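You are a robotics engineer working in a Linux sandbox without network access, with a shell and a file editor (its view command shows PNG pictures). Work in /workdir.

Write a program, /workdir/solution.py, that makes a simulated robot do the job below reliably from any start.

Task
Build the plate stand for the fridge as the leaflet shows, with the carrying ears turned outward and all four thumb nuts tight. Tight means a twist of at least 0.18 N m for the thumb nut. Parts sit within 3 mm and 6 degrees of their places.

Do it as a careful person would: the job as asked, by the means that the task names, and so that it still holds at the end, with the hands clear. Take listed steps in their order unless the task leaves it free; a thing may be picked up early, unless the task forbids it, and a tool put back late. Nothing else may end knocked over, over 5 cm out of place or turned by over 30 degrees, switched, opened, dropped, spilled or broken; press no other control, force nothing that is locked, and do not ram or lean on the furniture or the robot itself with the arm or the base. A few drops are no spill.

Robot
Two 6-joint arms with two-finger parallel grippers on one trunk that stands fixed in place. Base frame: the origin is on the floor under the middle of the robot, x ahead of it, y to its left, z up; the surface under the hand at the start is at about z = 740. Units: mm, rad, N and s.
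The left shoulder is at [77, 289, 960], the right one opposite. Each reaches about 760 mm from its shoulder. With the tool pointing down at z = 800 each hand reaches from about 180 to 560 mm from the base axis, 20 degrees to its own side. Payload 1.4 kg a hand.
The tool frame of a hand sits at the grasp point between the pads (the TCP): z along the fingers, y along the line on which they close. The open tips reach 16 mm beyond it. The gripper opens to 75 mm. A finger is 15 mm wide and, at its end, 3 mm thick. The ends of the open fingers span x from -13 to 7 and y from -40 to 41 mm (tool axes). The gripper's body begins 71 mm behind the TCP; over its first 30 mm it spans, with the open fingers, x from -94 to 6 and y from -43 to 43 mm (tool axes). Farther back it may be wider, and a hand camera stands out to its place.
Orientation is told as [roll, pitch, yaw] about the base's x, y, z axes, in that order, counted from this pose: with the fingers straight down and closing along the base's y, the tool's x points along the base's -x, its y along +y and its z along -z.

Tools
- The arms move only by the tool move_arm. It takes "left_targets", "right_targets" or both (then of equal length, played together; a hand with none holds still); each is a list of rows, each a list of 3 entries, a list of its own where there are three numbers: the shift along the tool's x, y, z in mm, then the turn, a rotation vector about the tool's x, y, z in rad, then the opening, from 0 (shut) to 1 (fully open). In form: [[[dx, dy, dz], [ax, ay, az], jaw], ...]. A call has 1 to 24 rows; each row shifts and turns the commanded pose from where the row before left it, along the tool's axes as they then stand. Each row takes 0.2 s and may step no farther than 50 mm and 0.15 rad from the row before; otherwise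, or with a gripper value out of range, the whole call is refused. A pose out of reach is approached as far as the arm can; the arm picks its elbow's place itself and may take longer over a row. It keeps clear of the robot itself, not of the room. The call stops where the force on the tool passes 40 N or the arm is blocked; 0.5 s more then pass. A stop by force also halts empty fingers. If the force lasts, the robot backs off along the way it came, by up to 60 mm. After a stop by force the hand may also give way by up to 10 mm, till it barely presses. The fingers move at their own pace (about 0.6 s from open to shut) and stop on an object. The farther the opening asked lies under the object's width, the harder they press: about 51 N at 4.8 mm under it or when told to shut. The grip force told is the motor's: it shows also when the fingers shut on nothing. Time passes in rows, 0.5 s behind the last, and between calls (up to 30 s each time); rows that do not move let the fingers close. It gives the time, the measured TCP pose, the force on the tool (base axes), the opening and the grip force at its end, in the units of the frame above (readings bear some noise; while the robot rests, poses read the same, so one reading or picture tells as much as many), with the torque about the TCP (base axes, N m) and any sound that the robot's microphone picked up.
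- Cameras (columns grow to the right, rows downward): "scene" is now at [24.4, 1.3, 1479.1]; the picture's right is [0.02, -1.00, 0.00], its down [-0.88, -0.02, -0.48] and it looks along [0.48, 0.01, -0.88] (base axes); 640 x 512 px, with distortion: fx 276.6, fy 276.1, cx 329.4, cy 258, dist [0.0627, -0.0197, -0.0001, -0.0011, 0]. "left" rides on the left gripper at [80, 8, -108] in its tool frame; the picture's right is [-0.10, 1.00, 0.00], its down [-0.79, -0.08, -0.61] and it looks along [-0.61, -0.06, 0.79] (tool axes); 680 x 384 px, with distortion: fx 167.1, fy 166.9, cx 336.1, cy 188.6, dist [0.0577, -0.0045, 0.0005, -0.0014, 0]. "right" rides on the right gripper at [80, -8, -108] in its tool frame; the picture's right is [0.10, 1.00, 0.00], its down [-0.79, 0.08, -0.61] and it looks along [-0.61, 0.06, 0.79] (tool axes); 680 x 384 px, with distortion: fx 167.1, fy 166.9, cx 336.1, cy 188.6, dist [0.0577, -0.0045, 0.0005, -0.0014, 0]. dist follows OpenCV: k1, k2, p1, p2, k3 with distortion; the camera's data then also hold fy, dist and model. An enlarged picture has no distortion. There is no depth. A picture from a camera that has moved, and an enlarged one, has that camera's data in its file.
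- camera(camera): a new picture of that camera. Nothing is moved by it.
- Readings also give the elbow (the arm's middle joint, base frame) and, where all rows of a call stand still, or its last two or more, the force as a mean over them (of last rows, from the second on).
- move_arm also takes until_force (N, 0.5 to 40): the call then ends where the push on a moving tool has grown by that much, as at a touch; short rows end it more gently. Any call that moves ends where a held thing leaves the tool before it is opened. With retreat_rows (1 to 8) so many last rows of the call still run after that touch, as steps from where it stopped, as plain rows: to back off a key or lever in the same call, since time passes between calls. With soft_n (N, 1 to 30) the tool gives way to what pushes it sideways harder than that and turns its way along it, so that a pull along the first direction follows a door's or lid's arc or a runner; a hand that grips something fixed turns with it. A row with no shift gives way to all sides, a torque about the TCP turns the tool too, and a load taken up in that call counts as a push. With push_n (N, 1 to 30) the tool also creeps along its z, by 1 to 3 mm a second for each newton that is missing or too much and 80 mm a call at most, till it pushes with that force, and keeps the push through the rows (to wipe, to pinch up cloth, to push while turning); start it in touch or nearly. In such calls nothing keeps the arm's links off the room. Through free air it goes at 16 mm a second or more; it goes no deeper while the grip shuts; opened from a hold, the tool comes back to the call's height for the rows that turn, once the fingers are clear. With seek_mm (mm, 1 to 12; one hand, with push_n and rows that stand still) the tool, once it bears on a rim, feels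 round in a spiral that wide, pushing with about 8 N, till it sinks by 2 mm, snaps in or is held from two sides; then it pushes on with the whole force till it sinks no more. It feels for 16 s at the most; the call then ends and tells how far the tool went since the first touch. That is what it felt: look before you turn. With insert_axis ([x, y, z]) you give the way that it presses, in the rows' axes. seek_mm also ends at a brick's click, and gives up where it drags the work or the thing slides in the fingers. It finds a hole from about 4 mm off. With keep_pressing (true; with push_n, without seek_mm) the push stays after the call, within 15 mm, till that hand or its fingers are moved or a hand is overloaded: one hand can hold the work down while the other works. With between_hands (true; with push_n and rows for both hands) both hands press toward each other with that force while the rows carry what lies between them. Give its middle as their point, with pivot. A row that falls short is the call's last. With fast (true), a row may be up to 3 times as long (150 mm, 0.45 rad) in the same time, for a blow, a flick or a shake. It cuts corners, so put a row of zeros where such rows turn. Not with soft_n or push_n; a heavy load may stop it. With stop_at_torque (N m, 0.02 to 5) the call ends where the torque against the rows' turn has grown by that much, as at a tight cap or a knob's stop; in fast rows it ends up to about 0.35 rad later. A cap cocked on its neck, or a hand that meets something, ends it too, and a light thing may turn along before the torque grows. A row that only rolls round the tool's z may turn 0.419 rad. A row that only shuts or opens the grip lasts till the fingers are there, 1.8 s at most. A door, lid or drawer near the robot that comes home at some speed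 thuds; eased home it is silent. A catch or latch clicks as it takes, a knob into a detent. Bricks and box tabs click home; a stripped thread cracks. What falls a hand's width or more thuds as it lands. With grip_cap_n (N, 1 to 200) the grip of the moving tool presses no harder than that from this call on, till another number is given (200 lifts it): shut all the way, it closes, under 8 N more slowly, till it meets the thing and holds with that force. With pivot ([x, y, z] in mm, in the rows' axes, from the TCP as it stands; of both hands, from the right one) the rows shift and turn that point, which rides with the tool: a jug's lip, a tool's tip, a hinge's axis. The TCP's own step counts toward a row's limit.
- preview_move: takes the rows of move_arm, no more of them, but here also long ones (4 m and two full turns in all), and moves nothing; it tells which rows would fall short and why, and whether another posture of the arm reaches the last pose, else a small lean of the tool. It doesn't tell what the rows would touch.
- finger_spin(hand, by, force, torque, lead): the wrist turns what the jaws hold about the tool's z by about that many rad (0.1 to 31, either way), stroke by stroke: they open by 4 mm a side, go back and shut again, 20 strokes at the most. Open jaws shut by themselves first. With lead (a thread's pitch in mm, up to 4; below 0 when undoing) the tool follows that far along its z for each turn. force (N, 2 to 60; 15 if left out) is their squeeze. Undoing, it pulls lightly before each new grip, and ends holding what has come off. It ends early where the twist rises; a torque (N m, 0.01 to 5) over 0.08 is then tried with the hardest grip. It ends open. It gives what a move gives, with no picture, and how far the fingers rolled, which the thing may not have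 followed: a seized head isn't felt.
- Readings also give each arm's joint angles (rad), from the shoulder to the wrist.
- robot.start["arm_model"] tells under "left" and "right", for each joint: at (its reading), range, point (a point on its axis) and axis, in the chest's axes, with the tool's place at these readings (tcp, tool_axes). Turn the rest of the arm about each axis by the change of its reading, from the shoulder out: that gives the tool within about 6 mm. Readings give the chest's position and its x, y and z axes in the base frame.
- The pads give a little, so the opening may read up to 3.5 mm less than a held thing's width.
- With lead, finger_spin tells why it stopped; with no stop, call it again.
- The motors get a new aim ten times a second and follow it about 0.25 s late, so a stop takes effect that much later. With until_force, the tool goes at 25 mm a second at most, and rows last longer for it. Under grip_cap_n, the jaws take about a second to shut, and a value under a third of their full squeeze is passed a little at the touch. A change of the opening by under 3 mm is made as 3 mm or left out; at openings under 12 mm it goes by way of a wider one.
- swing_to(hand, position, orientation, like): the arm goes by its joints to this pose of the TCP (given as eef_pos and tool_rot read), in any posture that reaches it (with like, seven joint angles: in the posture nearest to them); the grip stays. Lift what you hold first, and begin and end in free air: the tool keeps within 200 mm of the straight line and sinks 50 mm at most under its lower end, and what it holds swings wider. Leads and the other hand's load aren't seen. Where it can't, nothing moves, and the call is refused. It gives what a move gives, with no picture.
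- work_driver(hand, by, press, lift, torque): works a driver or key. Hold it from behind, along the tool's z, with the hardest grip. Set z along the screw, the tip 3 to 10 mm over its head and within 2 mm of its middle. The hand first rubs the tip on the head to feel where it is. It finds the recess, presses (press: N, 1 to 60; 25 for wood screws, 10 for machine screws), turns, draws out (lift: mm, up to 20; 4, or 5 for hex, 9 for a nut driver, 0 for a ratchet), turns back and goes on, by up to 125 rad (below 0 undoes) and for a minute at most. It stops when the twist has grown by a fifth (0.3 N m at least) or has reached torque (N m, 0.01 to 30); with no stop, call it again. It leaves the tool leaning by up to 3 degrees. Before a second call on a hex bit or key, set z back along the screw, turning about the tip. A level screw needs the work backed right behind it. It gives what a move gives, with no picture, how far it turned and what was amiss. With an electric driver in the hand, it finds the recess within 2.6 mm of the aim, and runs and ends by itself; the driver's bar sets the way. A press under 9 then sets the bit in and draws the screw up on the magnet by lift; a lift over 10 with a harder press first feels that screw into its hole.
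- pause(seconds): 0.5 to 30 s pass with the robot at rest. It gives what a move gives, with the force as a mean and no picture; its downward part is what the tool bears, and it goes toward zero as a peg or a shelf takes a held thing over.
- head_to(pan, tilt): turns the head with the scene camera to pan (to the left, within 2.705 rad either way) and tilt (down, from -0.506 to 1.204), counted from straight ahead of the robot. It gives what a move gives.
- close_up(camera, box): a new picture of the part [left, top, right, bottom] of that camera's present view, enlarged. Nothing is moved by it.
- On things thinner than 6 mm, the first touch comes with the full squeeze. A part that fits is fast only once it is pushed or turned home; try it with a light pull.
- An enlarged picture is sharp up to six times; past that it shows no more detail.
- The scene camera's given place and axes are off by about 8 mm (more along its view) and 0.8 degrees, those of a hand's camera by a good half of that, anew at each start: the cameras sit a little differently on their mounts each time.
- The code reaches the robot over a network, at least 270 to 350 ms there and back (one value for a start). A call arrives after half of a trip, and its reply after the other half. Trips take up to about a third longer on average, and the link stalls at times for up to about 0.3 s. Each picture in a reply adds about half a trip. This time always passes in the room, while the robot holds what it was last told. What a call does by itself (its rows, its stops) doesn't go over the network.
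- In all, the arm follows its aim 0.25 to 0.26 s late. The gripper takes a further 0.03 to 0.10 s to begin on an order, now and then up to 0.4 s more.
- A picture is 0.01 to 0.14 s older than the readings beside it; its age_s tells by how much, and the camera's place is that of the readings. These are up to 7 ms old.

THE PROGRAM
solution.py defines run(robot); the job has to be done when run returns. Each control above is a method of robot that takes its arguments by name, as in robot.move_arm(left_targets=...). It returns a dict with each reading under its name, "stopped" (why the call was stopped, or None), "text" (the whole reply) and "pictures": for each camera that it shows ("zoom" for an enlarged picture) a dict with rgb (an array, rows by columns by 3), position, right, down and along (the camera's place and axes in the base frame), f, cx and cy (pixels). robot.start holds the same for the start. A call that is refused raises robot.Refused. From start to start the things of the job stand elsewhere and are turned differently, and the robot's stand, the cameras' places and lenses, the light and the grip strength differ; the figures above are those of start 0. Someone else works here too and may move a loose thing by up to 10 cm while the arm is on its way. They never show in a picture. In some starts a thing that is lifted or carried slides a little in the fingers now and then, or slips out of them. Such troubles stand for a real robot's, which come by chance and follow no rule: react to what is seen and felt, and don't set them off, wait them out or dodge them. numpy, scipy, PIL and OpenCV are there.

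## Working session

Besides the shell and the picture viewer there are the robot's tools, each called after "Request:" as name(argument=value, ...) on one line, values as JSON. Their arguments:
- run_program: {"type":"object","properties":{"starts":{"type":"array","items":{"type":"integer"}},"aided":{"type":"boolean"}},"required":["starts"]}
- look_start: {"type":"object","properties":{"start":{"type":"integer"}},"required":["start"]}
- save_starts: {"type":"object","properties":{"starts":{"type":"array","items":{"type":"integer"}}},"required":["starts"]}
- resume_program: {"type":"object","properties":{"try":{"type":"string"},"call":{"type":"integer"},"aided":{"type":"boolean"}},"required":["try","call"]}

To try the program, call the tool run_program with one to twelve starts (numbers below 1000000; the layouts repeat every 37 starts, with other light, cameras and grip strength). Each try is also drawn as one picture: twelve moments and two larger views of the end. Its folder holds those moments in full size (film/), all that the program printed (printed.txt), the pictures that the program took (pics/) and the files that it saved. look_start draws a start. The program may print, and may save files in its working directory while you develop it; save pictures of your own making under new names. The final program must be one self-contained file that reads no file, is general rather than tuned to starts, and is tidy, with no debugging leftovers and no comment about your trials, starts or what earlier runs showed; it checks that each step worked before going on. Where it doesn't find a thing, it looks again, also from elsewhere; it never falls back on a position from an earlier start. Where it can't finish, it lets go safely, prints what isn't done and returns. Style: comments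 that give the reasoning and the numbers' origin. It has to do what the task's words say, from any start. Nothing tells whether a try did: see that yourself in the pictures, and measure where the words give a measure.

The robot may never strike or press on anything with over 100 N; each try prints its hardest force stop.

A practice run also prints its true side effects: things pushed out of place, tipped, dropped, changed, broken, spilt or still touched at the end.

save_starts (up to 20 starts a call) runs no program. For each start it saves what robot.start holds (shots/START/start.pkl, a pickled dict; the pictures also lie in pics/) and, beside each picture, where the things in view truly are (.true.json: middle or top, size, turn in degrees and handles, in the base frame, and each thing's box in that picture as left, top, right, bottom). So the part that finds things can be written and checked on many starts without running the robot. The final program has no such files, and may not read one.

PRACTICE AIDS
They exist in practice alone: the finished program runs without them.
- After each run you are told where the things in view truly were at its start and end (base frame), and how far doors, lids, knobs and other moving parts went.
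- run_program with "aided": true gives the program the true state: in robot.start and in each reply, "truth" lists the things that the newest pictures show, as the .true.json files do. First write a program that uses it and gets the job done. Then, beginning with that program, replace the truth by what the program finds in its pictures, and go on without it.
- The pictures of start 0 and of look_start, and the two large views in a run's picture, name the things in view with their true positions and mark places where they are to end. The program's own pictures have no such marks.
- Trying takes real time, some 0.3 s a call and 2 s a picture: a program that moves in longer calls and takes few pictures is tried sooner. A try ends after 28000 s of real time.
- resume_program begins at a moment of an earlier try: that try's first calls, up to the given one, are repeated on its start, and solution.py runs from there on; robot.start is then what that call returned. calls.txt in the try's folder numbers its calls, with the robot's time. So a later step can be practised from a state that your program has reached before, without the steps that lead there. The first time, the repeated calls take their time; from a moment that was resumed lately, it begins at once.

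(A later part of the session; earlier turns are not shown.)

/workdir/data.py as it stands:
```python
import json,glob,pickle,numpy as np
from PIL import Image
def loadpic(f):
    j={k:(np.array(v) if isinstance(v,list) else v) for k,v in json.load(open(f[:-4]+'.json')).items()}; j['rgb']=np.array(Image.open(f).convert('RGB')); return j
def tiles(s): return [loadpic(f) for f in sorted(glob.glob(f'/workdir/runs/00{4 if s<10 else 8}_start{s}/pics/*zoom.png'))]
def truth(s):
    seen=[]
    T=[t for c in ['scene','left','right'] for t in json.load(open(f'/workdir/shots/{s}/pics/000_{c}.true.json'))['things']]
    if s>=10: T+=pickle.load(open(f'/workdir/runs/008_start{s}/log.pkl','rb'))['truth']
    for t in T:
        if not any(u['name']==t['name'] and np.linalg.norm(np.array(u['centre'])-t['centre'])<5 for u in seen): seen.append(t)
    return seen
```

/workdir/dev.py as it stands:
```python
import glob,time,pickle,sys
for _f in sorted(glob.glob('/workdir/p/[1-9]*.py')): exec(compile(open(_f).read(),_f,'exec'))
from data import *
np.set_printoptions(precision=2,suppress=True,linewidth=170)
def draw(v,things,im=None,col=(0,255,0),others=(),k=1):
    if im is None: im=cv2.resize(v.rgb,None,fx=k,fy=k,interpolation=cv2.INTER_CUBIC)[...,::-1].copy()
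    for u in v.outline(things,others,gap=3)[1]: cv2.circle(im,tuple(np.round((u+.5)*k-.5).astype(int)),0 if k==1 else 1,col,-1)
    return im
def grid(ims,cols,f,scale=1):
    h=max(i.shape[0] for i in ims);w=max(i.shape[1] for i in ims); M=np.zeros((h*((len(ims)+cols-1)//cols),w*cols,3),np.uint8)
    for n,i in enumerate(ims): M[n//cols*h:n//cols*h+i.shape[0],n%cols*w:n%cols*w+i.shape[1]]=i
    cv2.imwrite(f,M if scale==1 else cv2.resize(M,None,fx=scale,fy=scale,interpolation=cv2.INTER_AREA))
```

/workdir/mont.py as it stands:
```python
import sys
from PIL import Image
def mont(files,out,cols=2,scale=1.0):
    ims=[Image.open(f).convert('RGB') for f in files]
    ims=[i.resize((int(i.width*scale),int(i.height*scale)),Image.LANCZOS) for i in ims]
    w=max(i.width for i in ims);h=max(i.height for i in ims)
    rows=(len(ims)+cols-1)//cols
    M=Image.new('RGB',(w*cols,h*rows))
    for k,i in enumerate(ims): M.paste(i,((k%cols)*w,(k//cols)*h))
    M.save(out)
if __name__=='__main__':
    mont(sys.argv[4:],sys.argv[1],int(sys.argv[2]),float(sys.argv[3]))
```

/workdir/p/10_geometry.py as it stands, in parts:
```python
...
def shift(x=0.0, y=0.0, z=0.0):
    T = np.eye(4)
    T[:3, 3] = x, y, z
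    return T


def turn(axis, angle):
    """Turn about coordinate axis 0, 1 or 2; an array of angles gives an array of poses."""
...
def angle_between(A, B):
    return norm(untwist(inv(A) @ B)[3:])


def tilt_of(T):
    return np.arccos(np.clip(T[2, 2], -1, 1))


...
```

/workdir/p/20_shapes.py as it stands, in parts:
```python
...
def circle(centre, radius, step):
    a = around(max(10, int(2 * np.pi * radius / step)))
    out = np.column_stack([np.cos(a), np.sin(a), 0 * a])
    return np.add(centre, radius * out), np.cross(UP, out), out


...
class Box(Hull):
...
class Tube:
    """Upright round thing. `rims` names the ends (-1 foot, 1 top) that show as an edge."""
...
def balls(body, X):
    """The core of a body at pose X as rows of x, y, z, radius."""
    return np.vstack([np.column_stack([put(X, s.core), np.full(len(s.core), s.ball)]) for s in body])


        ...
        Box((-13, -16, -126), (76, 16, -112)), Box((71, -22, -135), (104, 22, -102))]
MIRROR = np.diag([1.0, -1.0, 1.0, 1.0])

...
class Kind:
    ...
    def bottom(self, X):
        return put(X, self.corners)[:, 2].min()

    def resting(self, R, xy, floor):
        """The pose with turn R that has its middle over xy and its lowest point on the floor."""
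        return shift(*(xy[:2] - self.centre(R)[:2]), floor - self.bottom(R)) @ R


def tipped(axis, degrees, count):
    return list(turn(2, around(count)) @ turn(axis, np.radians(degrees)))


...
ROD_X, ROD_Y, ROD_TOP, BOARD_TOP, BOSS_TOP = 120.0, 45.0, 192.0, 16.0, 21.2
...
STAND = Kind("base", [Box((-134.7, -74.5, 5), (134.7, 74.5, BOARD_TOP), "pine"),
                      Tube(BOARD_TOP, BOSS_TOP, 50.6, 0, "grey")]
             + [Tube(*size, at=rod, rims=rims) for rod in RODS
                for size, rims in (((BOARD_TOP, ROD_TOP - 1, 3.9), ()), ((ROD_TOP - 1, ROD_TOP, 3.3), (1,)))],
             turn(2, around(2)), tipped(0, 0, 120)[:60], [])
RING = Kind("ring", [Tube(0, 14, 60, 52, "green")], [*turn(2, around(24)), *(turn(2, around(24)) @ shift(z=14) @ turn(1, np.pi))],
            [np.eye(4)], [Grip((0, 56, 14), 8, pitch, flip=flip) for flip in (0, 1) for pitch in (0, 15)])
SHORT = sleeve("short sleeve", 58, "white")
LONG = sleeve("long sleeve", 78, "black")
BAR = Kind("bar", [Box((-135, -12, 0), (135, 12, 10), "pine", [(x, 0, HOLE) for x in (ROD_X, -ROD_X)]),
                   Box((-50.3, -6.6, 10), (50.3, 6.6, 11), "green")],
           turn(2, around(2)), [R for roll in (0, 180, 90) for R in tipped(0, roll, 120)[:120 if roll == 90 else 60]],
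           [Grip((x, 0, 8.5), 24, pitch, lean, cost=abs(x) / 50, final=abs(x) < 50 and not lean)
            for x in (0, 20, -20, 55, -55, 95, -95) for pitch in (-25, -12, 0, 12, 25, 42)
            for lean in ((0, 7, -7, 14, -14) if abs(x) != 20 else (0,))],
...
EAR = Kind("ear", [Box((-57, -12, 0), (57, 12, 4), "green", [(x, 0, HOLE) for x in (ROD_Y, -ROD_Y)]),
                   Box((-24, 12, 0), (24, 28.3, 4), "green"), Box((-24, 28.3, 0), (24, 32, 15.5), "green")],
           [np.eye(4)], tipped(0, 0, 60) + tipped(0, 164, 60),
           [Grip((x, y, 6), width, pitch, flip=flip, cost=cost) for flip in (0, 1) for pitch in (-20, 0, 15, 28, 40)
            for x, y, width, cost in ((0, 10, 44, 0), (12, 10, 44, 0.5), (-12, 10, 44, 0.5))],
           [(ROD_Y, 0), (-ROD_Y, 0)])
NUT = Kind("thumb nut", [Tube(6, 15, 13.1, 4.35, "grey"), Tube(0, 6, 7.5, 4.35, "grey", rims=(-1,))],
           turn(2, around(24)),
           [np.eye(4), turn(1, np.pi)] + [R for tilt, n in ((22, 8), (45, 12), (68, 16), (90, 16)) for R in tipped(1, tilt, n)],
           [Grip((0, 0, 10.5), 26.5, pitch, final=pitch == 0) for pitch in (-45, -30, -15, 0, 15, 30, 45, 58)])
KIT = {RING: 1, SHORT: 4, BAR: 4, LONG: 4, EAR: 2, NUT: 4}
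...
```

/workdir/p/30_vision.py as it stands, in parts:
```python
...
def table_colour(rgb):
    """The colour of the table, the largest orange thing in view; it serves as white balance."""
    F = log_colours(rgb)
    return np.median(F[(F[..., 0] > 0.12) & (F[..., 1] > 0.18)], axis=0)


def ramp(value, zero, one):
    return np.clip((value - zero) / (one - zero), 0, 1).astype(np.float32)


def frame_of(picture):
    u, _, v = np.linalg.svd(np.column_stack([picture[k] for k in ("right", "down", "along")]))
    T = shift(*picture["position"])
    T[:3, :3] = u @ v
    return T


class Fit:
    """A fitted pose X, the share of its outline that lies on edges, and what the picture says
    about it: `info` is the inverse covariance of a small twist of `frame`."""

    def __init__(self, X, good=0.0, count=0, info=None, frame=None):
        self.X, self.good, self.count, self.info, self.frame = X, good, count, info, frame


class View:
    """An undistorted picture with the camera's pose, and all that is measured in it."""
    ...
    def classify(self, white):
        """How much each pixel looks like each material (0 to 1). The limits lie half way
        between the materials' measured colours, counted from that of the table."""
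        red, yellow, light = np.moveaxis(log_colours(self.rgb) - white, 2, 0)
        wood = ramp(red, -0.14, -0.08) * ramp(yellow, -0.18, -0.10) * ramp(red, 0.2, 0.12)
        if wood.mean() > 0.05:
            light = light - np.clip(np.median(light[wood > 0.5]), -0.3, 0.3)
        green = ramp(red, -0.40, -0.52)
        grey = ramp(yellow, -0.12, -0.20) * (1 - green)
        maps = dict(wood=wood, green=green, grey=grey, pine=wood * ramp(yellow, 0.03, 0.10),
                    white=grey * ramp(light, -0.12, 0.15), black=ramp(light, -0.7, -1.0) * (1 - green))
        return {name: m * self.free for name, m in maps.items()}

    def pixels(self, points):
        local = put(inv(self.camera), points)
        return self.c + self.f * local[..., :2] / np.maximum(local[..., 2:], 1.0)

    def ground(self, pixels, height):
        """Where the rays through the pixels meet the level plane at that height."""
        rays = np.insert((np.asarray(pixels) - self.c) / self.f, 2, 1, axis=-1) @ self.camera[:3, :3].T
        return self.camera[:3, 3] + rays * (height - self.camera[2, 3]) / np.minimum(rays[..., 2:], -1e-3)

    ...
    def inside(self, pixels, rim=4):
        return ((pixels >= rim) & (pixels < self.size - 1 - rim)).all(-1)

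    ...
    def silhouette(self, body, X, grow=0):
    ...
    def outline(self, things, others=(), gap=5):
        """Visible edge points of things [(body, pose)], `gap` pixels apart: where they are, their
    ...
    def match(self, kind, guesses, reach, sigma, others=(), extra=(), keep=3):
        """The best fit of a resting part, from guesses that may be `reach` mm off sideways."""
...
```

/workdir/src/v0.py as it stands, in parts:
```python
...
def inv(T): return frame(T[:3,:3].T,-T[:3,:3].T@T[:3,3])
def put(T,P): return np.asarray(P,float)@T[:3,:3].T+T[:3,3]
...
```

View /workdir/tmp/nuts.png

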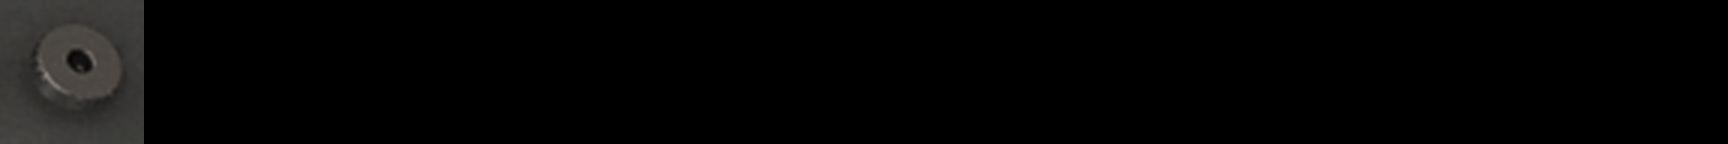

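```bash
cd /workdir; python3 - <<'EOF'
p='/workdir/p/30_vision.py'; s=open(p).read()
s=s.replace('''        maps = dict(wood=wood, green=green, grey=grey, pine=wood * ramp(yellow, 0.03, 0.10),
                    white=grey * ramp(light, -0.12, 0.15), black=ramp(light, -0.7, -1.0) * (1 - green))
''','''        maps = dict(wood=wood, green=green, grey=grey, pine=wood * ramp(yellow, 0.03, 0.10),
                    steel=grey * ramp(cv2.GaussianBlur(red + yellow, (0, 0), 1.5), -0.625, -0.585),
                    white=grey * ramp(light, -0.12, 0.15), black=ramp(light, -0.7, -1.0) * (1 - green))
''')
s=s.replace('''class Fit:
''','''def mosaic(tiles):
    """One picture from enlarged ones of the same camera, all of the same scale, left to right."""
    corners = np.round([(tiles[0]["cx"] - t["cx"], tiles[0]["cy"] - t["cy"]) for t in tiles])
    whole = dict(tiles[0], rgb=np.zeros((len(tiles[0]["rgb"]), int(corners[-1, 0]) + tiles[-1]["rgb"].shape[1], 3), np.uint8))
    for tile, (x, _) in zip(tiles, corners):
        k = whole["f"] / tile["f"]
        M = np.array([[k, 0, whole["cx"] - k * tile["cx"]], [0, k, whole["cy"] - k * tile["cy"]]])
        moved = cv2.warpAffine(tile["rgb"], M, whole["rgb"].shape[1::-1], flags=cv2.INTER_CUBIC, borderMode=cv2.BORDER_REPLICATE)
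        whole["rgb"][:, int(x) + 8 * (x > 0):] = moved[:, int(x) + 8 * (x > 0):]
    return whole


class Fit:
''')
s=s.replace("self.X, self.good, self.count, self.info, self.frame = X, good, count, info, frame","self.X, self.good, self.count, self.info, self.frame = X, good, count, info, frame\n        self.colour = 0.0")
open(p,'w').write(s)
p='/workdir/p/20_shapes.py'; s=open(p).read()
s=s.replace('''[Tube(6, 15, 13.1, 4.35, "grey"), Tube(0, 6, 7.5, 4.35, "grey", rims=(-1,))]''','''[Tube(6, 15, 13.1, 4.35, "steel"), Tube(0, 6, 7.5, 4.35, "steel", rims=(-1,))]''')
s=s.replace('''[R for roll in (0, 180, 90) for R in tipped(0, roll, 120)[:120 if roll == 90 else 60]]''','''tipped(0, 0, 60)[:30] + tipped(0, 180, 60)[:30] + tipped(0, 90, 60)''')
s=s.replace('tipped(0, 0, 60) + tipped(0, 164, 60)','tipped(0, 0, 36) + tipped(0, 164, 36)')
s=s.replace('tipped(0, 0, 120)[:60], [])','tipped(0, 0, 72)[:36], [])')
s=s.replace('''MIRROR =''','''PLATE = Box((-300, -420, 860), (157, 420, 893))  # the robot's mounting plate, in the base frame
MIRROR =''')
open(p,'w').write(s)
EOF
cat > p/40_survey.py <<'EOF'
# ------------------------------------------------------------------------------------ survey

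MAT = 8.0  # thickness of the kit's mats, and again the height of the rails on them
LYING = (15, 15, 2, 0.12, 0.12, 0.1)  # how far a resting part may be from its guess (mm, rad)
LEVEL = (20, 20, 10, 0.03, 0.03, 0.1)  # the same for the stand, seen by a camera that is a little off


class Part:
    def __init__(self, kind, X, good=1.0):
        self.kind, self.X, self.good = kind, X, good
        self.failed = []  # where the tool was in grips that came to nothing

    @property
    def centre(self):
        return self.kind.centre(self.X)

    @property
    def thing(self):
        return self.kind.body, self.X


class Chart:
    """The table from above in 5 mm cells: where it is bare, where it ends, where the leaflet is."""

    def __init__(self, view):
        self.x, self.y = np.arange(150, 900, 5.0), np.arange(-800, 850, 5.0)
        u = view.pixels(np.dstack([*np.meshgrid(self.x, self.y, indexing="ij"), np.full((len(self.x), len(self.y)), TABLE)]))
        self.wood, white = (np.uint8(view.read(view.colours[c], u) * view.inside(u) > 0.5) for c in ("wood", "white"))
        rows = self.y[self.wood.sum(0) > 25]
        self.sides = rows.min(), rows.max()
        self.table = np.zeros_like(white)
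        self.table[np.ix_(self.x < 800, (self.y > self.sides[0]) & (self.y < self.sides[1]))] = 1
        # The leaflet is the one large white thing; the near edge of its outline is where it stands.
        white[:, (self.y < self.sides[0] + 40) | (self.y > self.sides[1] - 40)] = 0
        white[self.x < 450] = 0
        card = cv2.morphologyEx(cv2.morphologyEx(white, cv2.MORPH_CLOSE, np.ones((3, 3))), cv2.MORPH_OPEN, np.ones((2, 15)))
        _, labels, stats, _ = cv2.connectedComponentsWithStats(cv2.morphologyEx(card, cv2.MORPH_CLOSE, np.ones((9, 3))))
        self.leaflet = None
        if len(stats) > 1 and stats[1:, 4].max() > 600:
            card = np.uint8(labels == 1 + stats[1:, 4].argmax())
            front = np.where(card.any(0), self.x[card.argmax(0)], np.inf)
            foot = np.flatnonzero(front < np.median(front[np.isfinite(front)]) + 40)
            line = cv2.fitLine(np.float32(np.column_stack([self.y[foot], front[foot]])), cv2.DIST_FAIR, 3, 0.01, 0.01)[:, 0]
            self.leaflet = np.array([(line[3] + (y - line[2]) * line[1] / line[0], y) for y in self.y[foot[[0, -1]]]])
            cv2.fillConvexPoly(card, cv2.convexHull(cv2.findNonZero(card)), 1)
            self.table &= 1 - cv2.dilate(card, np.ones((3, 7)))

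    def read(self, layer, points):
        i, j = (np.round((points[..., k] - axis[0]) / 5).astype(int) for k, axis in enumerate((self.x, self.y)))
        return (layer[i.clip(0, len(self.x) - 1), j.clip(0, len(self.y) - 1)] > 0) & (i >= 0)


def floor_under(view, kind, X, stand):
    """The height on which a part probably lies, by what shows round its foot."""
    x, y, _ = put(inv(stand), kind.centre(X))
    if abs(x) < 135 and abs(y) < 75:
        return TABLE + (BOSS_TOP if np.hypot(x, y) < 50 else BOARD_TOP)
    core = balls(kind.body, X)
    core = core[core[:, 2] - core[:, 3] < kind.bottom(X) + 8]
    rim = np.vstack([circle((x, y, kind.bottom(X)), r + 5, 10)[0] for x, y, _, r in core[::1 + len(core) // 12]])
    u = view.pixels(rim)
    u = u[~view.read(view.silhouette(kind.body, X, 1), u)]
    wood = view.read(view.colours["wood"], u).mean() if len(u) else 0.5
    return TABLE + ramp(wood, 0.85, 0.3) * MAT * (2 if kind in (BAR, EAR) else 1)


def seed_map(view, colour, scale):
    """High where a part of that colour may be."""
    if colour != "steel":
        return view.colours[colour].copy()
    # A steel nut differs little from the mat, but it has edges that run every way.
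    gx, gy = (cv2.Sobel(view.image, -1, d, 1 - d, scale=1 / 8).clip(-8, 8) for d in (1, 0))
    xx, xy, yy = (cv2.GaussianBlur((a * b).sum(2), (0, 0), 8 * scale) for a, b in ((gx, gx), (gx, gy), (gy, gy)))
    weaker = (xx + yy) / 2 - np.hypot((xx - yy) / 2, xy)
    return ramp(np.sqrt(weaker.clip(0)), 0.3, 1.2) * cv2.GaussianBlur(view.colours["steel"], (0, 0), 6 * scale)


# The order of the search, the usual ways to lie first: the colour that gives a part away, over
# what radius it is averaged (mm), its least peak, and the kinds with the rests that may show so.
SEEDS = (("green", 4, 0.5, ((RING, slice(None)), (BAR, slice(30)), (EAR, slice(36)), (EAR, slice(36, None)))),
         ("black", 5, 0.6, ((LONG, slice(1)), (LONG, slice(1, None)))),
         ("white", 4, 0.5, ((SHORT, slice(1)), (SHORT, slice(1, None)))),
         ("pine", 7, 0.6, ((BAR, slice(30, 60)), (BAR, slice(60, None)))),
         ("steel", 2, 0.25, ((NUT, slice(2)), (NUT, slice(2, None)))))
SURE, LIKELY = 0.72, 0.5  # shares of an outline that lie on edges


def search(view, chart, stand, known, wanted):
    """The loose parts in a view, other than the things already known; `wanted` counts them by kind."""
    open_ = chart.read(chart.table, view.ground(np.dstack(np.meshgrid(*map(np.arange, view.size))), TABLE))
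    scale = view.scale(view.ground(view.size / 2, TABLE))
    margin, known, found = 1 + int(2 * scale), list(known), []
    for body, X in known:
        open_ &= ~view.silhouette(body, X, margin)

    def lacking(kind):
        return sum(p.kind is kind and p.good > SURE for p in found) < wanted.get(kind, 0)

    for colour, radius, least, kinds in SEEDS:
        rest = seed_map(view, colour, scale) * open_
        for _ in range(16):
            _, height, _, seed = cv2.minMaxLoc(cv2.GaussianBlur(rest, (0, 0), radius * scale))
            if height < least or not any(lacking(kind) for kind, _ in kinds):
                break
            best = None
            for kind, which in kinds:
                if lacking(kind) and (best is None or best.good < SURE):
                    guesses = [kind.resting(R, np.zeros(2), TABLE + 6) for R in kind.rests[which]]
                    guesses = [shift(*view.ground(seed, kind.centre(X)[2])[:2]) @ X for X in guesses]
                    fit = view.match(kind, guesses, 55 if colour == "green" and kind is BAR else kind.size, LYING, known)
                    # An outline that is mostly hidden fits anywhere.
                    share = fit.count / max(1, len(view.outline([(kind.body, fit.X)])[0]))
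                    good = fit.good * ramp(fit.colour, 0.25, 0.65) * ramp(share, 0.1, 0.6)
                    if view.silhouette(kind.body, fit.X, margin)[seed[::-1]] and good > (best.good if best else LIKELY):
                        best = Part(kind, fit.X, float(good))
            if best:
                covered = view.silhouette(*best.thing, margin)
                open_ &= ~covered
                rest[covered] = 0
                # One view can't tell near from high: slide it along the ray onto what it lies on.
                lift = floor_under(view, best.kind, best.X, stand) - best.kind.bottom(best.X)
                best.X = shift(*(view.ground(view.pixels(best.centre), best.centre[2] + lift) - best.centre)) @ best.X
                found.append(best)
                known.append(best.thing)
            cv2.circle(rest, seed, int(max(16, 4 * radius) * scale), 0, -1)
    found.sort(key=lambda p: -p.good)
    return [p for kind, count in wanted.items() for p in [p for p in found if p.kind is kind][:count]]


def find_stand(view, seated):
    """The stand, with the parts that are in it, anywhere in a view."""
    scale = view.scale(view.ground(view.size / 2, TABLE))
    peaks = cv2.GaussianBlur(view.colours["pine"], (0, 0), 50 * scale)
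    best = None
    for _ in range(3):
        seed = cv2.minMaxLoc(peaks)[3]
        guesses = [shift(*view.ground(seed, TABLE + BOARD_TOP)[:2], TABLE) @ R for R in STAND.rests]
        if seated:
            guesses += [X @ turn(2, np.pi) for X in guesses]
        fit = view.match(STAND, guesses, 110, LEVEL, extra=seated)
        fit = view.fit([(STAND.body, np.eye(4)), *seated], fit.X, LEVEL, widths=(12, 10, 8, 6, 4, 3, 2, 2))
        if best is None or fit.good > best.good:
            best = fit
        if best.good > SURE:
            break
        cv2.circle(peaks, seed, int(120 * scale), 0, -1)
    return best


EOF
cat > t_survey.py <<'EOF'
exec(open('/workdir/dev.py').read())
NAMES={'plate ring':RING,'plate bar':BAR,'carrying ear':EAR,'short sleeve':SHORT,'long sleeve':LONG,'thumb nut':NUT}
out={}
for s in map(int,sys.argv[1:]):
    t0=time.time(); P=mosaic(tiles(s)); white=table_colour(P['rgb']); tr=truth(s)
    v=View(P,frame_of(P),white); f=find_stand(v,[])
    t=[t for t in tr if t['name']=='plate stand base'][0]; B=shift(*t['centre'][:2],TABLE)@turn(2,np.radians(t['yaw']))
    if angle_between(B,f.X)>1.5: B=B@turn(2,np.pi)
    C=B@inv(f.X); v=View(P,C@frame_of(P),white,[([PLATE],np.eye(4))]); t1=time.time()
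    chart=Chart(v); parts=search(v,chart,B,[(STAND.body,B)],KIT)
    print(s,'stand %.2f'%f.good,'t %.1f %.1f'%(t1-t0,time.time()-t1),chart.sides,None if chart.leaflet is None else chart.leaflet.round().ravel())
    for n,k in NAMES.items():
        mine=[p for p in parts if p.kind is k]; T=[t for t in tr if t['name']==n]; txt=''; bad=len(mine)!=KIT[k]
        for p in mine:
            d=[p.centre-t['centre'] for t in T]; d=min(d,key=norm) if d else np.ones(3)*99
            txt+=' | %.2f T%d '%(p.good,np.degrees(tilt_of(p.X)))+('%.0f,%.0f,%.0f'%tuple(d) if norm(d)<25 else '@%.0f,%.0f'%tuple(p.centre[:2]))
            bad|=p.good<SURE or 6<norm(d)<25
        if bad: print('  ','!!' if len(mine)!=KIT[k] else '  ',k.name[:5],txt)
    cv2.imwrite(f'tmp/sv{s}.png',draw(v,[(STAND.body,B)]+[p.thing for p in parts],col=(0,0,255)))
    pickle.dump((B,[(p.kind.name,p.X,p.good) for p in parts],chart.__dict__),open(f'tmp/sv{s}.pkl','wb'))
EOF
export OMP_NUM_THREADS=1; (python3 t_survey.py $(seq 0 9) > tmp/a.txt 2>&1 & python3 t_survey.py $(seq 10 19) > tmp/b.txt 2>&1; wait); cat tmp/a.txt tmp/b.txt
```

```text
0 stand 0.86 t 3.2 6.3 (np.float64(-630.0), np.float64(565.0)) [ 660. -265.  660.  160.]
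      bar  | 0.96 T2 -3,-4,5 | 0.91 T2 -2,-3,5 | 0.84 T3 -5,-4,6 | 0.72 T3 -1,-1,-0
      thumb  | 0.78 T2 @463,-219 | 0.77 T4 @433,-403 | 0.70 T3 @315,-406 | 0.67 T24 @428,-277
1 stand 0.81 t 2.4 7.7 (np.float64(-680.0), np.float64(520.0)) [ 710. -230.  710.  200.]
      bar  | 0.96 T3 -2,-3,6 | 0.84 T3 -3,-5,7 | 0.84 T4 -0,-6,3 | 0.83 T3 -2,-5,7
      ear  | 0.74 T1 3,0,1 | 0.74 T7 -2,0,8
      short  | 0.95 T1 -3,-2,0 | 0.87 T2 -1,-2,0 | 0.87 T2 -2,-3,0 | 0.61 T88 @200,328
      thumb  | 0.74 T4 @334,-284 | 0.70 T89 @219,-368 | 0.68 T89 @199,-324 | 0.67 T75 @217,-348
2 stand 0.87 t 2.4 16.5 (np.float64(-480.0), np.float64(720.0)) [644. -80. 647. 345.]
      bar  | 0.90 T175 -7,-9,7 | 0.66 T1 -6,-3,3 | 0.65 T2 -4,-4,3 | 0.59 T2 -5,-3,3
      ear  | 0.67 T172 -5,-4,0 | 0.65 T1 -5,-4,8
      thumb  | 0.71 T48 @555,388 | 0.69 T53 @510,595 | 0.68 T4 @416,-268 | 0.67 T49 @562,357
3 stand 0.88 t 3.1 9.7 (np.float64(-630.0), np.float64(565.0)) [ 675. -265.  651.  160.]
      bar  | 0.95 T2 1,-1,4 | 0.94 T2 0,-2,4 | 0.86 T2 -1,-3,5 | 0.61 T1 0,-3,2
      ear  | 0.73 T14 -0,-3,9 | 0.70 T4 -0,-1,6
      thumb  | 0.79 T3 @452,-445 | 0.72 T3 @319,-257 | 0.69 T3 @401,-270 | 0.62 T6 @509,-453
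4 stand 0.89 t 2.7 7.8 (np.float64(-680.0), np.float64(520.0)) [ 648. -305.  676.  120.]
      bar  | 0.78 T3 -7,-3,6 | 0.75 T178 -9,-7,4 | 0.69 T4 -6,-4,7 | 0.64 T4 -6,-4,7
      ear  | 0.74 T3 -3,-1,2 | 0.71 T2 -2,-1,1
      thumb  | 0.81 T2 @261,-270 | 0.68 T4 @414,-410 | 0.54 T24 @398,-254 | 0.52 T23 @347,-253
5 stand 0.85 t 1.8 9.7 (np.float64(-630.0), np.float64(570.0)) [ 688. -275.  628.  190.]
      bar  | 0.81 T4 -5,-7,8 | 0.69 T4 -4,-7,8 | 0.67 T3 -4,-3,5 | 0.50 T1 -13,-6,18
      thumb  | 0.87 T93 @631,-250 | 0.87 T54 @588,-87 | 0.76 T24 @229,-271 | 0.69 T50 @577,-128
6 stand 0.88 t 2.1 7.8 (np.float64(-480.0), np.float64(715.0)) [670. 100. 631. 440.]
      bar  | 0.89 T1 -1,-2,2 | 0.77 T0 -1,-2,2 | 0.74 T2 -0,-1,2 | 0.50 T178 -1,-2,1
      thumb  | 0.85 T1 @262,-98 | 0.81 T1 @322,-71 | 0.76 T52 @447,528 | 0.70 T50 @451,579
7 stand 0.90 t 2.1 9.1 (np.float64(-680.0), np.float64(515.0)) [ 725. -355.  690.   70.]
      bar  | 0.79 T2 -2,-3,4 | 0.77 T2 -3,-4,5 | 0.71 T3 3,-0,-2 | 0.55 T3 3,-1,-3
      ear  | 0.72 T2 1,-1,2 | 0.69 T1 2,1,0
      short  | 0.91 T1 -1,-1,0 | 0.91 T1 -1,-1,0 | 0.89 T2 -1,-2,0 | 0.53 T90 @671,-339
      thumb  | 0.67 T74 @217,-392 | 0.67 T74 @218,-121 | 0.66 T89 @211,-361 | 0.65 T74 @218,-142
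8 stand 0.89 t 3.5 7.4 (np.float64(-530.0), np.float64(665.0)) [675. -55. 637. 275.]
      bar  | 0.96 T2 0,-3,4 | 0.94 T2 1,-3,4 | 0.80 T1 -1,-5,3 | 0.65 T2 -1,-4,4
      ear  | 0.89 T9 -0,-0,3 | 0.70 T1 3,1,1
      thumb  | 0.73 T21 @245,-142 | 0.73 T25 @326,-212 | 0.73 T22 @243,-190 | 0.71 T23 @302,-152
9 stand 0.87 t 2.2 4.8 (np.float64(-630.0), np.float64(565.0)) [ 596. -210.  627.  215.]
   !! bar  | 0.83 T2 5,1,-7 | 0.81 T4 -3,-8,10 | 0.79 T2 -1,-2,4
10 stand 0.78 t 3.5 6.7 (np.float64(-630.0), np.float64(565.0)) [653. -70. 623. 215.]
      bar  | 0.96 T2 -3,-2,4 | 0.92 T3 -5,-7,7 | 0.86 T9 -9,-5,11 | 0.75 T2 -3,-3,4
      thumb  | 0.74 T48 @648,-124 | 0.72 T47 @228,-252 | 0.72 T77 @703,-214 | 0.70 T4 @344,-277
11 stand 0.87 t 1.8 7.6 (np.float64(-480.0), np.float64(715.0)) [583. -20. 604. 410.]
      bar  | 0.97 T2 -2,-2,3 | 0.88 T2 -2,-3,3 | 0.88 T1 -3,-3,3 | 0.67 T2 -2,-3,3
      ear  | 0.82 T2 -1,-1,1 | 0.69 T1 -1,-1,1
      thumb  | 0.80 T55 @424,509 | 0.67 T52 @425,560 | 0.66 T4 @382,-163 | 0.66 T4 @269,-301
12 stand 0.90 t 2.7 12.5 (np.float64(-530.0), np.float64(665.0)) [ 666. -120.  659.  315.]
      bar  | 0.96 T176 -5,-4,4 | 0.76 T178 -4,-1,1 | 0.58 T3 -6,-5,6 | 0.57 T3 -5,-5,6
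      ear  | 0.80 T1 -3,-2,1 | 0.60 T7 -3,-3,4
      thumb  | 0.76 T96 @516,277 | 0.74 T23 @376,-118 | 0.66 T4 @414,-201 | 0.64 T24 @416,-307
13 stand 0.83 t 3.2 9.3 (np.float64(-530.0), np.float64(665.0)) [ 705. -135.  705.  295.]
   !! bar  | 0.82 T3 -11,-10,12 | 0.80 T2 -0,-3,3 | 0.77 T2 -1,-4,3
      thumb  | 0.73 T89 @215,-287 | 0.65 T73 @217,-123 | 0.65 T73 @216,-224 | 0.64 T74 @217,-64
14 stand 0.79 t 2.3 8.0 (np.float64(-630.0), np.float64(565.0)) [ 611. -225.  597.  210.]
      bar  | 0.93 T3 -1,-3,5 | 0.78 T2 -3,-5,6 | 0.77 T3 -2,-4,6 | 0.72 T3 -2,-4,6
      short  | 0.91 T0 -1,-1,0 | 0.87 T1 -1,-2,0 | 0.86 T1 -1,-1,0 | 0.72 T89 -1,-0,1
      thumb  | 0.76 T22 @212,-254 | 0.68 T97 @481,166 | 0.66 T93 @586,189 | 0.63 T87 @236,-468
15 stand 0.82 t 3.3 16.3 (np.float64(-530.0), np.float64(665.0)) [ 605. -150.  612.  305.]
   !! bar 
      ear  | 0.92 T1 0,0,0 | 0.71 T1 -0,0,1
      thumb  | 0.70 T70 @334,251 | 0.68 T47 @582,642 | 0.68 T49 @611,616 | 0.68 T16 -0,-1,2
16 stand 0.84 t 2.7 8.2 (np.float64(-580.0), np.float64(615.0)) [ 610. -235.  587.  195.]
   !! bar  | 0.96 T2 -2,-3,3 | 0.96 T2 -2,-3,3 | 0.77 T10 -5,-4,6
      ear  | 0.77 T5 -3,-3,6 | 0.77 T8 0,0,-2
      short  | 0.89 T1 -3,2,4 | 0.87 T1 -3,3,6 | 0.86 T1 1,0,0 | 0.81 T2 1,0,0
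17 stand 0.84 t 2.2 9.3 (np.float64(-530.0), np.float64(665.0)) [ 625. -190.  632.  245.]
      bar  | 0.83 T2 -3,-2,3 | 0.67 T3 -5,-9,8 | 0.67 T2 -4,-3,3 | 0.66 T1 -5,-3,3
      ear  | 0.74 T2 -2,-1,1 | 0.70 T5 -2,-2,5
   !! short  | 0.88 T1 2,0,0 | 0.87 T0 -3,2,6 | 0.86 T0 1,0,0
      long   | 0.84 T1 2,0,0 | 0.76 T0 1,0,0 | 0.72 T1 1,0,0 | 0.70 T4 3,-0,1
18 stand 0.83 t 2.7 14.9 (np.float64(-530.0), np.float64(665.0)) [ 622. -180.  598.  250.]
   !! bar 
      ear  | 0.83 T1 1,-0,1 | 0.70 T2 2,-0,2
      thumb  | 0.77 T39 @407,-356 | 0.74 T63 @444,339 | 0.72 T1 @280,-128 | 0.64 T59 @449,294
19 stand 0.83 t 1.9 10.1 (np.float64(-480.0), np.float64(715.0)) [ 557. -140.  574.  285.]
   !! bar  | 0.69 T2 -3,-3,2 | 0.52 T1 -5,-1,2 | 0.51 T1 -6,-6,2
      ear  | 0.79 T2 -2,-1,1 | 0.74 T14 -3,-4,9
      thumb  | 0.95 T59 @489,492 | 0.74 T19 @209,-98 | 0.72 T51 @547,-76 | 0.72 T53 @350,513
```

```bash
cd /workdir; python3 mont.py tmp/m.png 1 1 tmp/sv15.png tmp/sv13.png tmp/sv2.png
```

```text
(no output)
```

View /workdir/tmp/m.png

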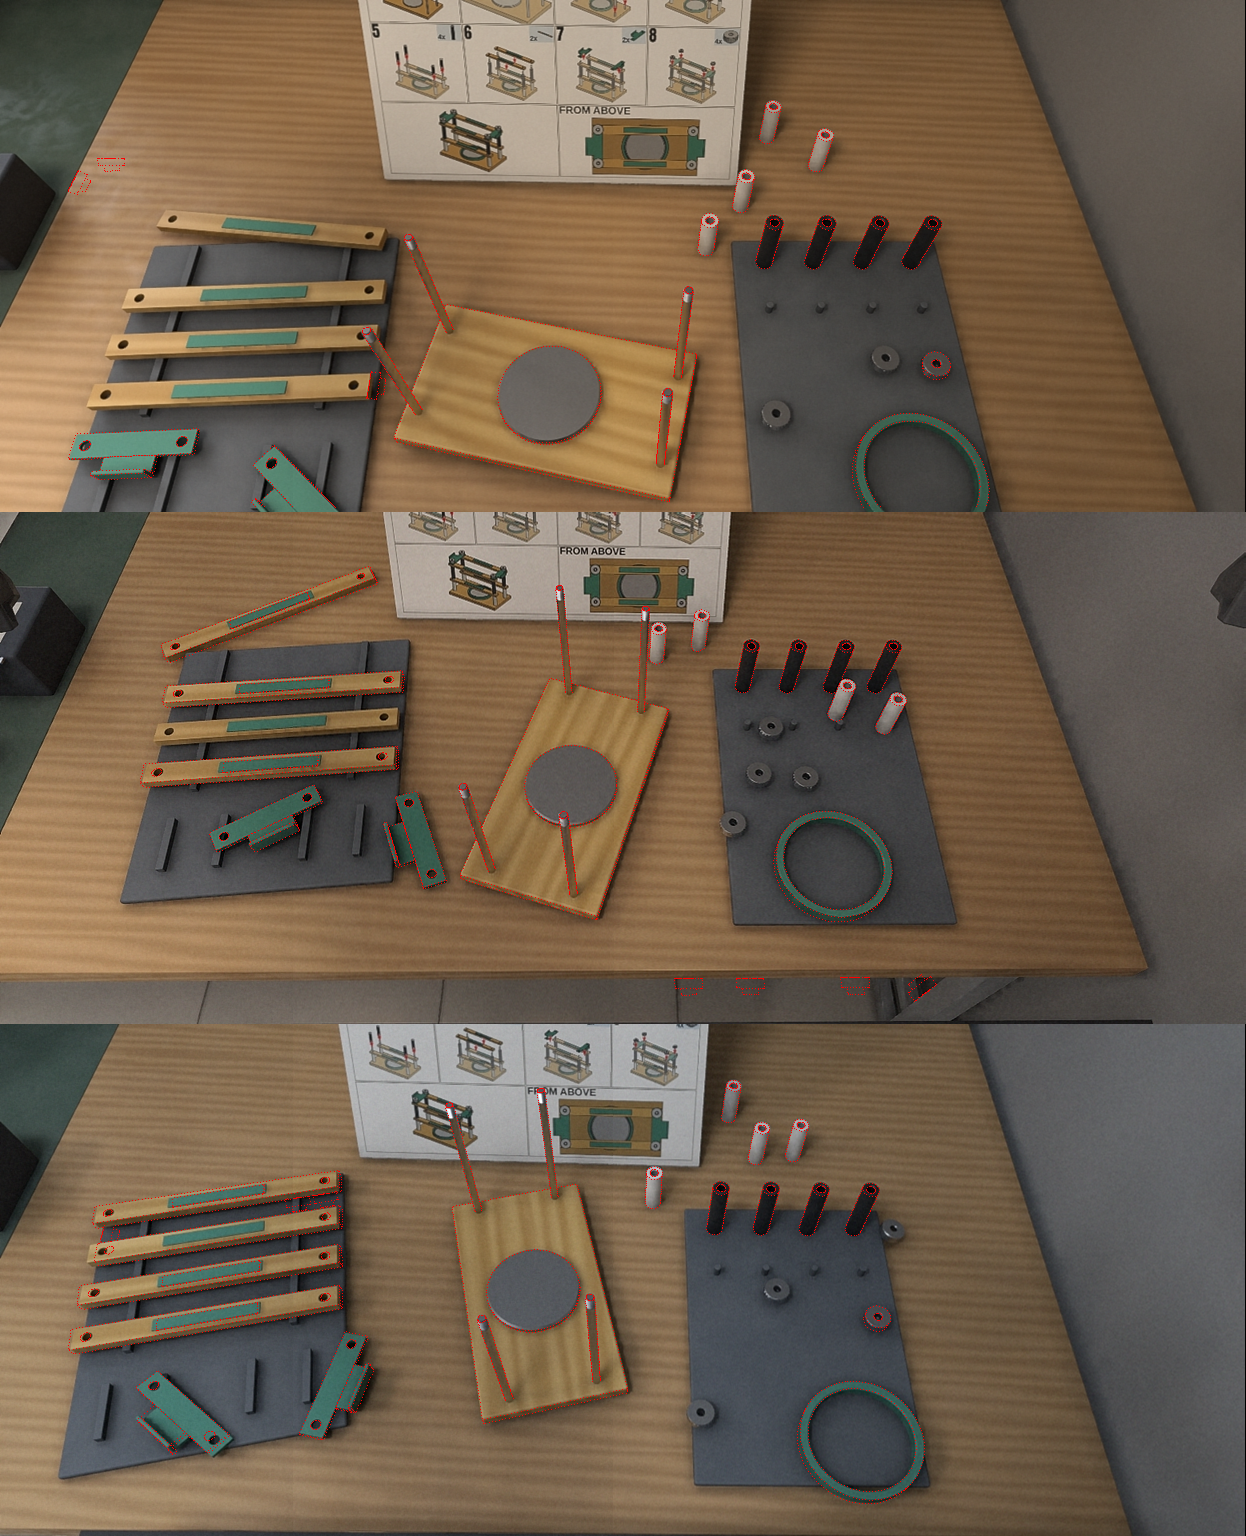

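```bash
cd /workdir; cat > t_maps.py <<'EOF'
exec(open('/workdir/dev.py').read())
ims=[]
for s in map(int,sys.argv[1:]):
    P=mosaic(tiles(s)); white=table_colour(P['rgb']); v=View(P,frame_of(P),white); sc=v.scale(v.ground(v.size/2,TABLE))
    g=np.hypot(*[norm(cv2.Sobel(v.image,-1,d,1-d,scale=1/8),axis=2) for d in (0,1)])
    print(s,np.percentile(g,[25,50,75,90]))
    ims.append(np.uint8(255*np.dstack([v.colours['steel'],v.colours['pine'],v.colours['wood']*.5])))
    ims.append(np.uint8(255*np.dstack([seed_map(v,'steel',sc),(g/10).clip(0,1),(g/10).clip(0,1)])))
grid(ims,1,'tmp/m.png')
EOF
python3 t_maps.py 15 13
```

```text
15 [0.99 1.71 3.07 9.24]
13 [1.47 2.13 3.5  8.87]
```

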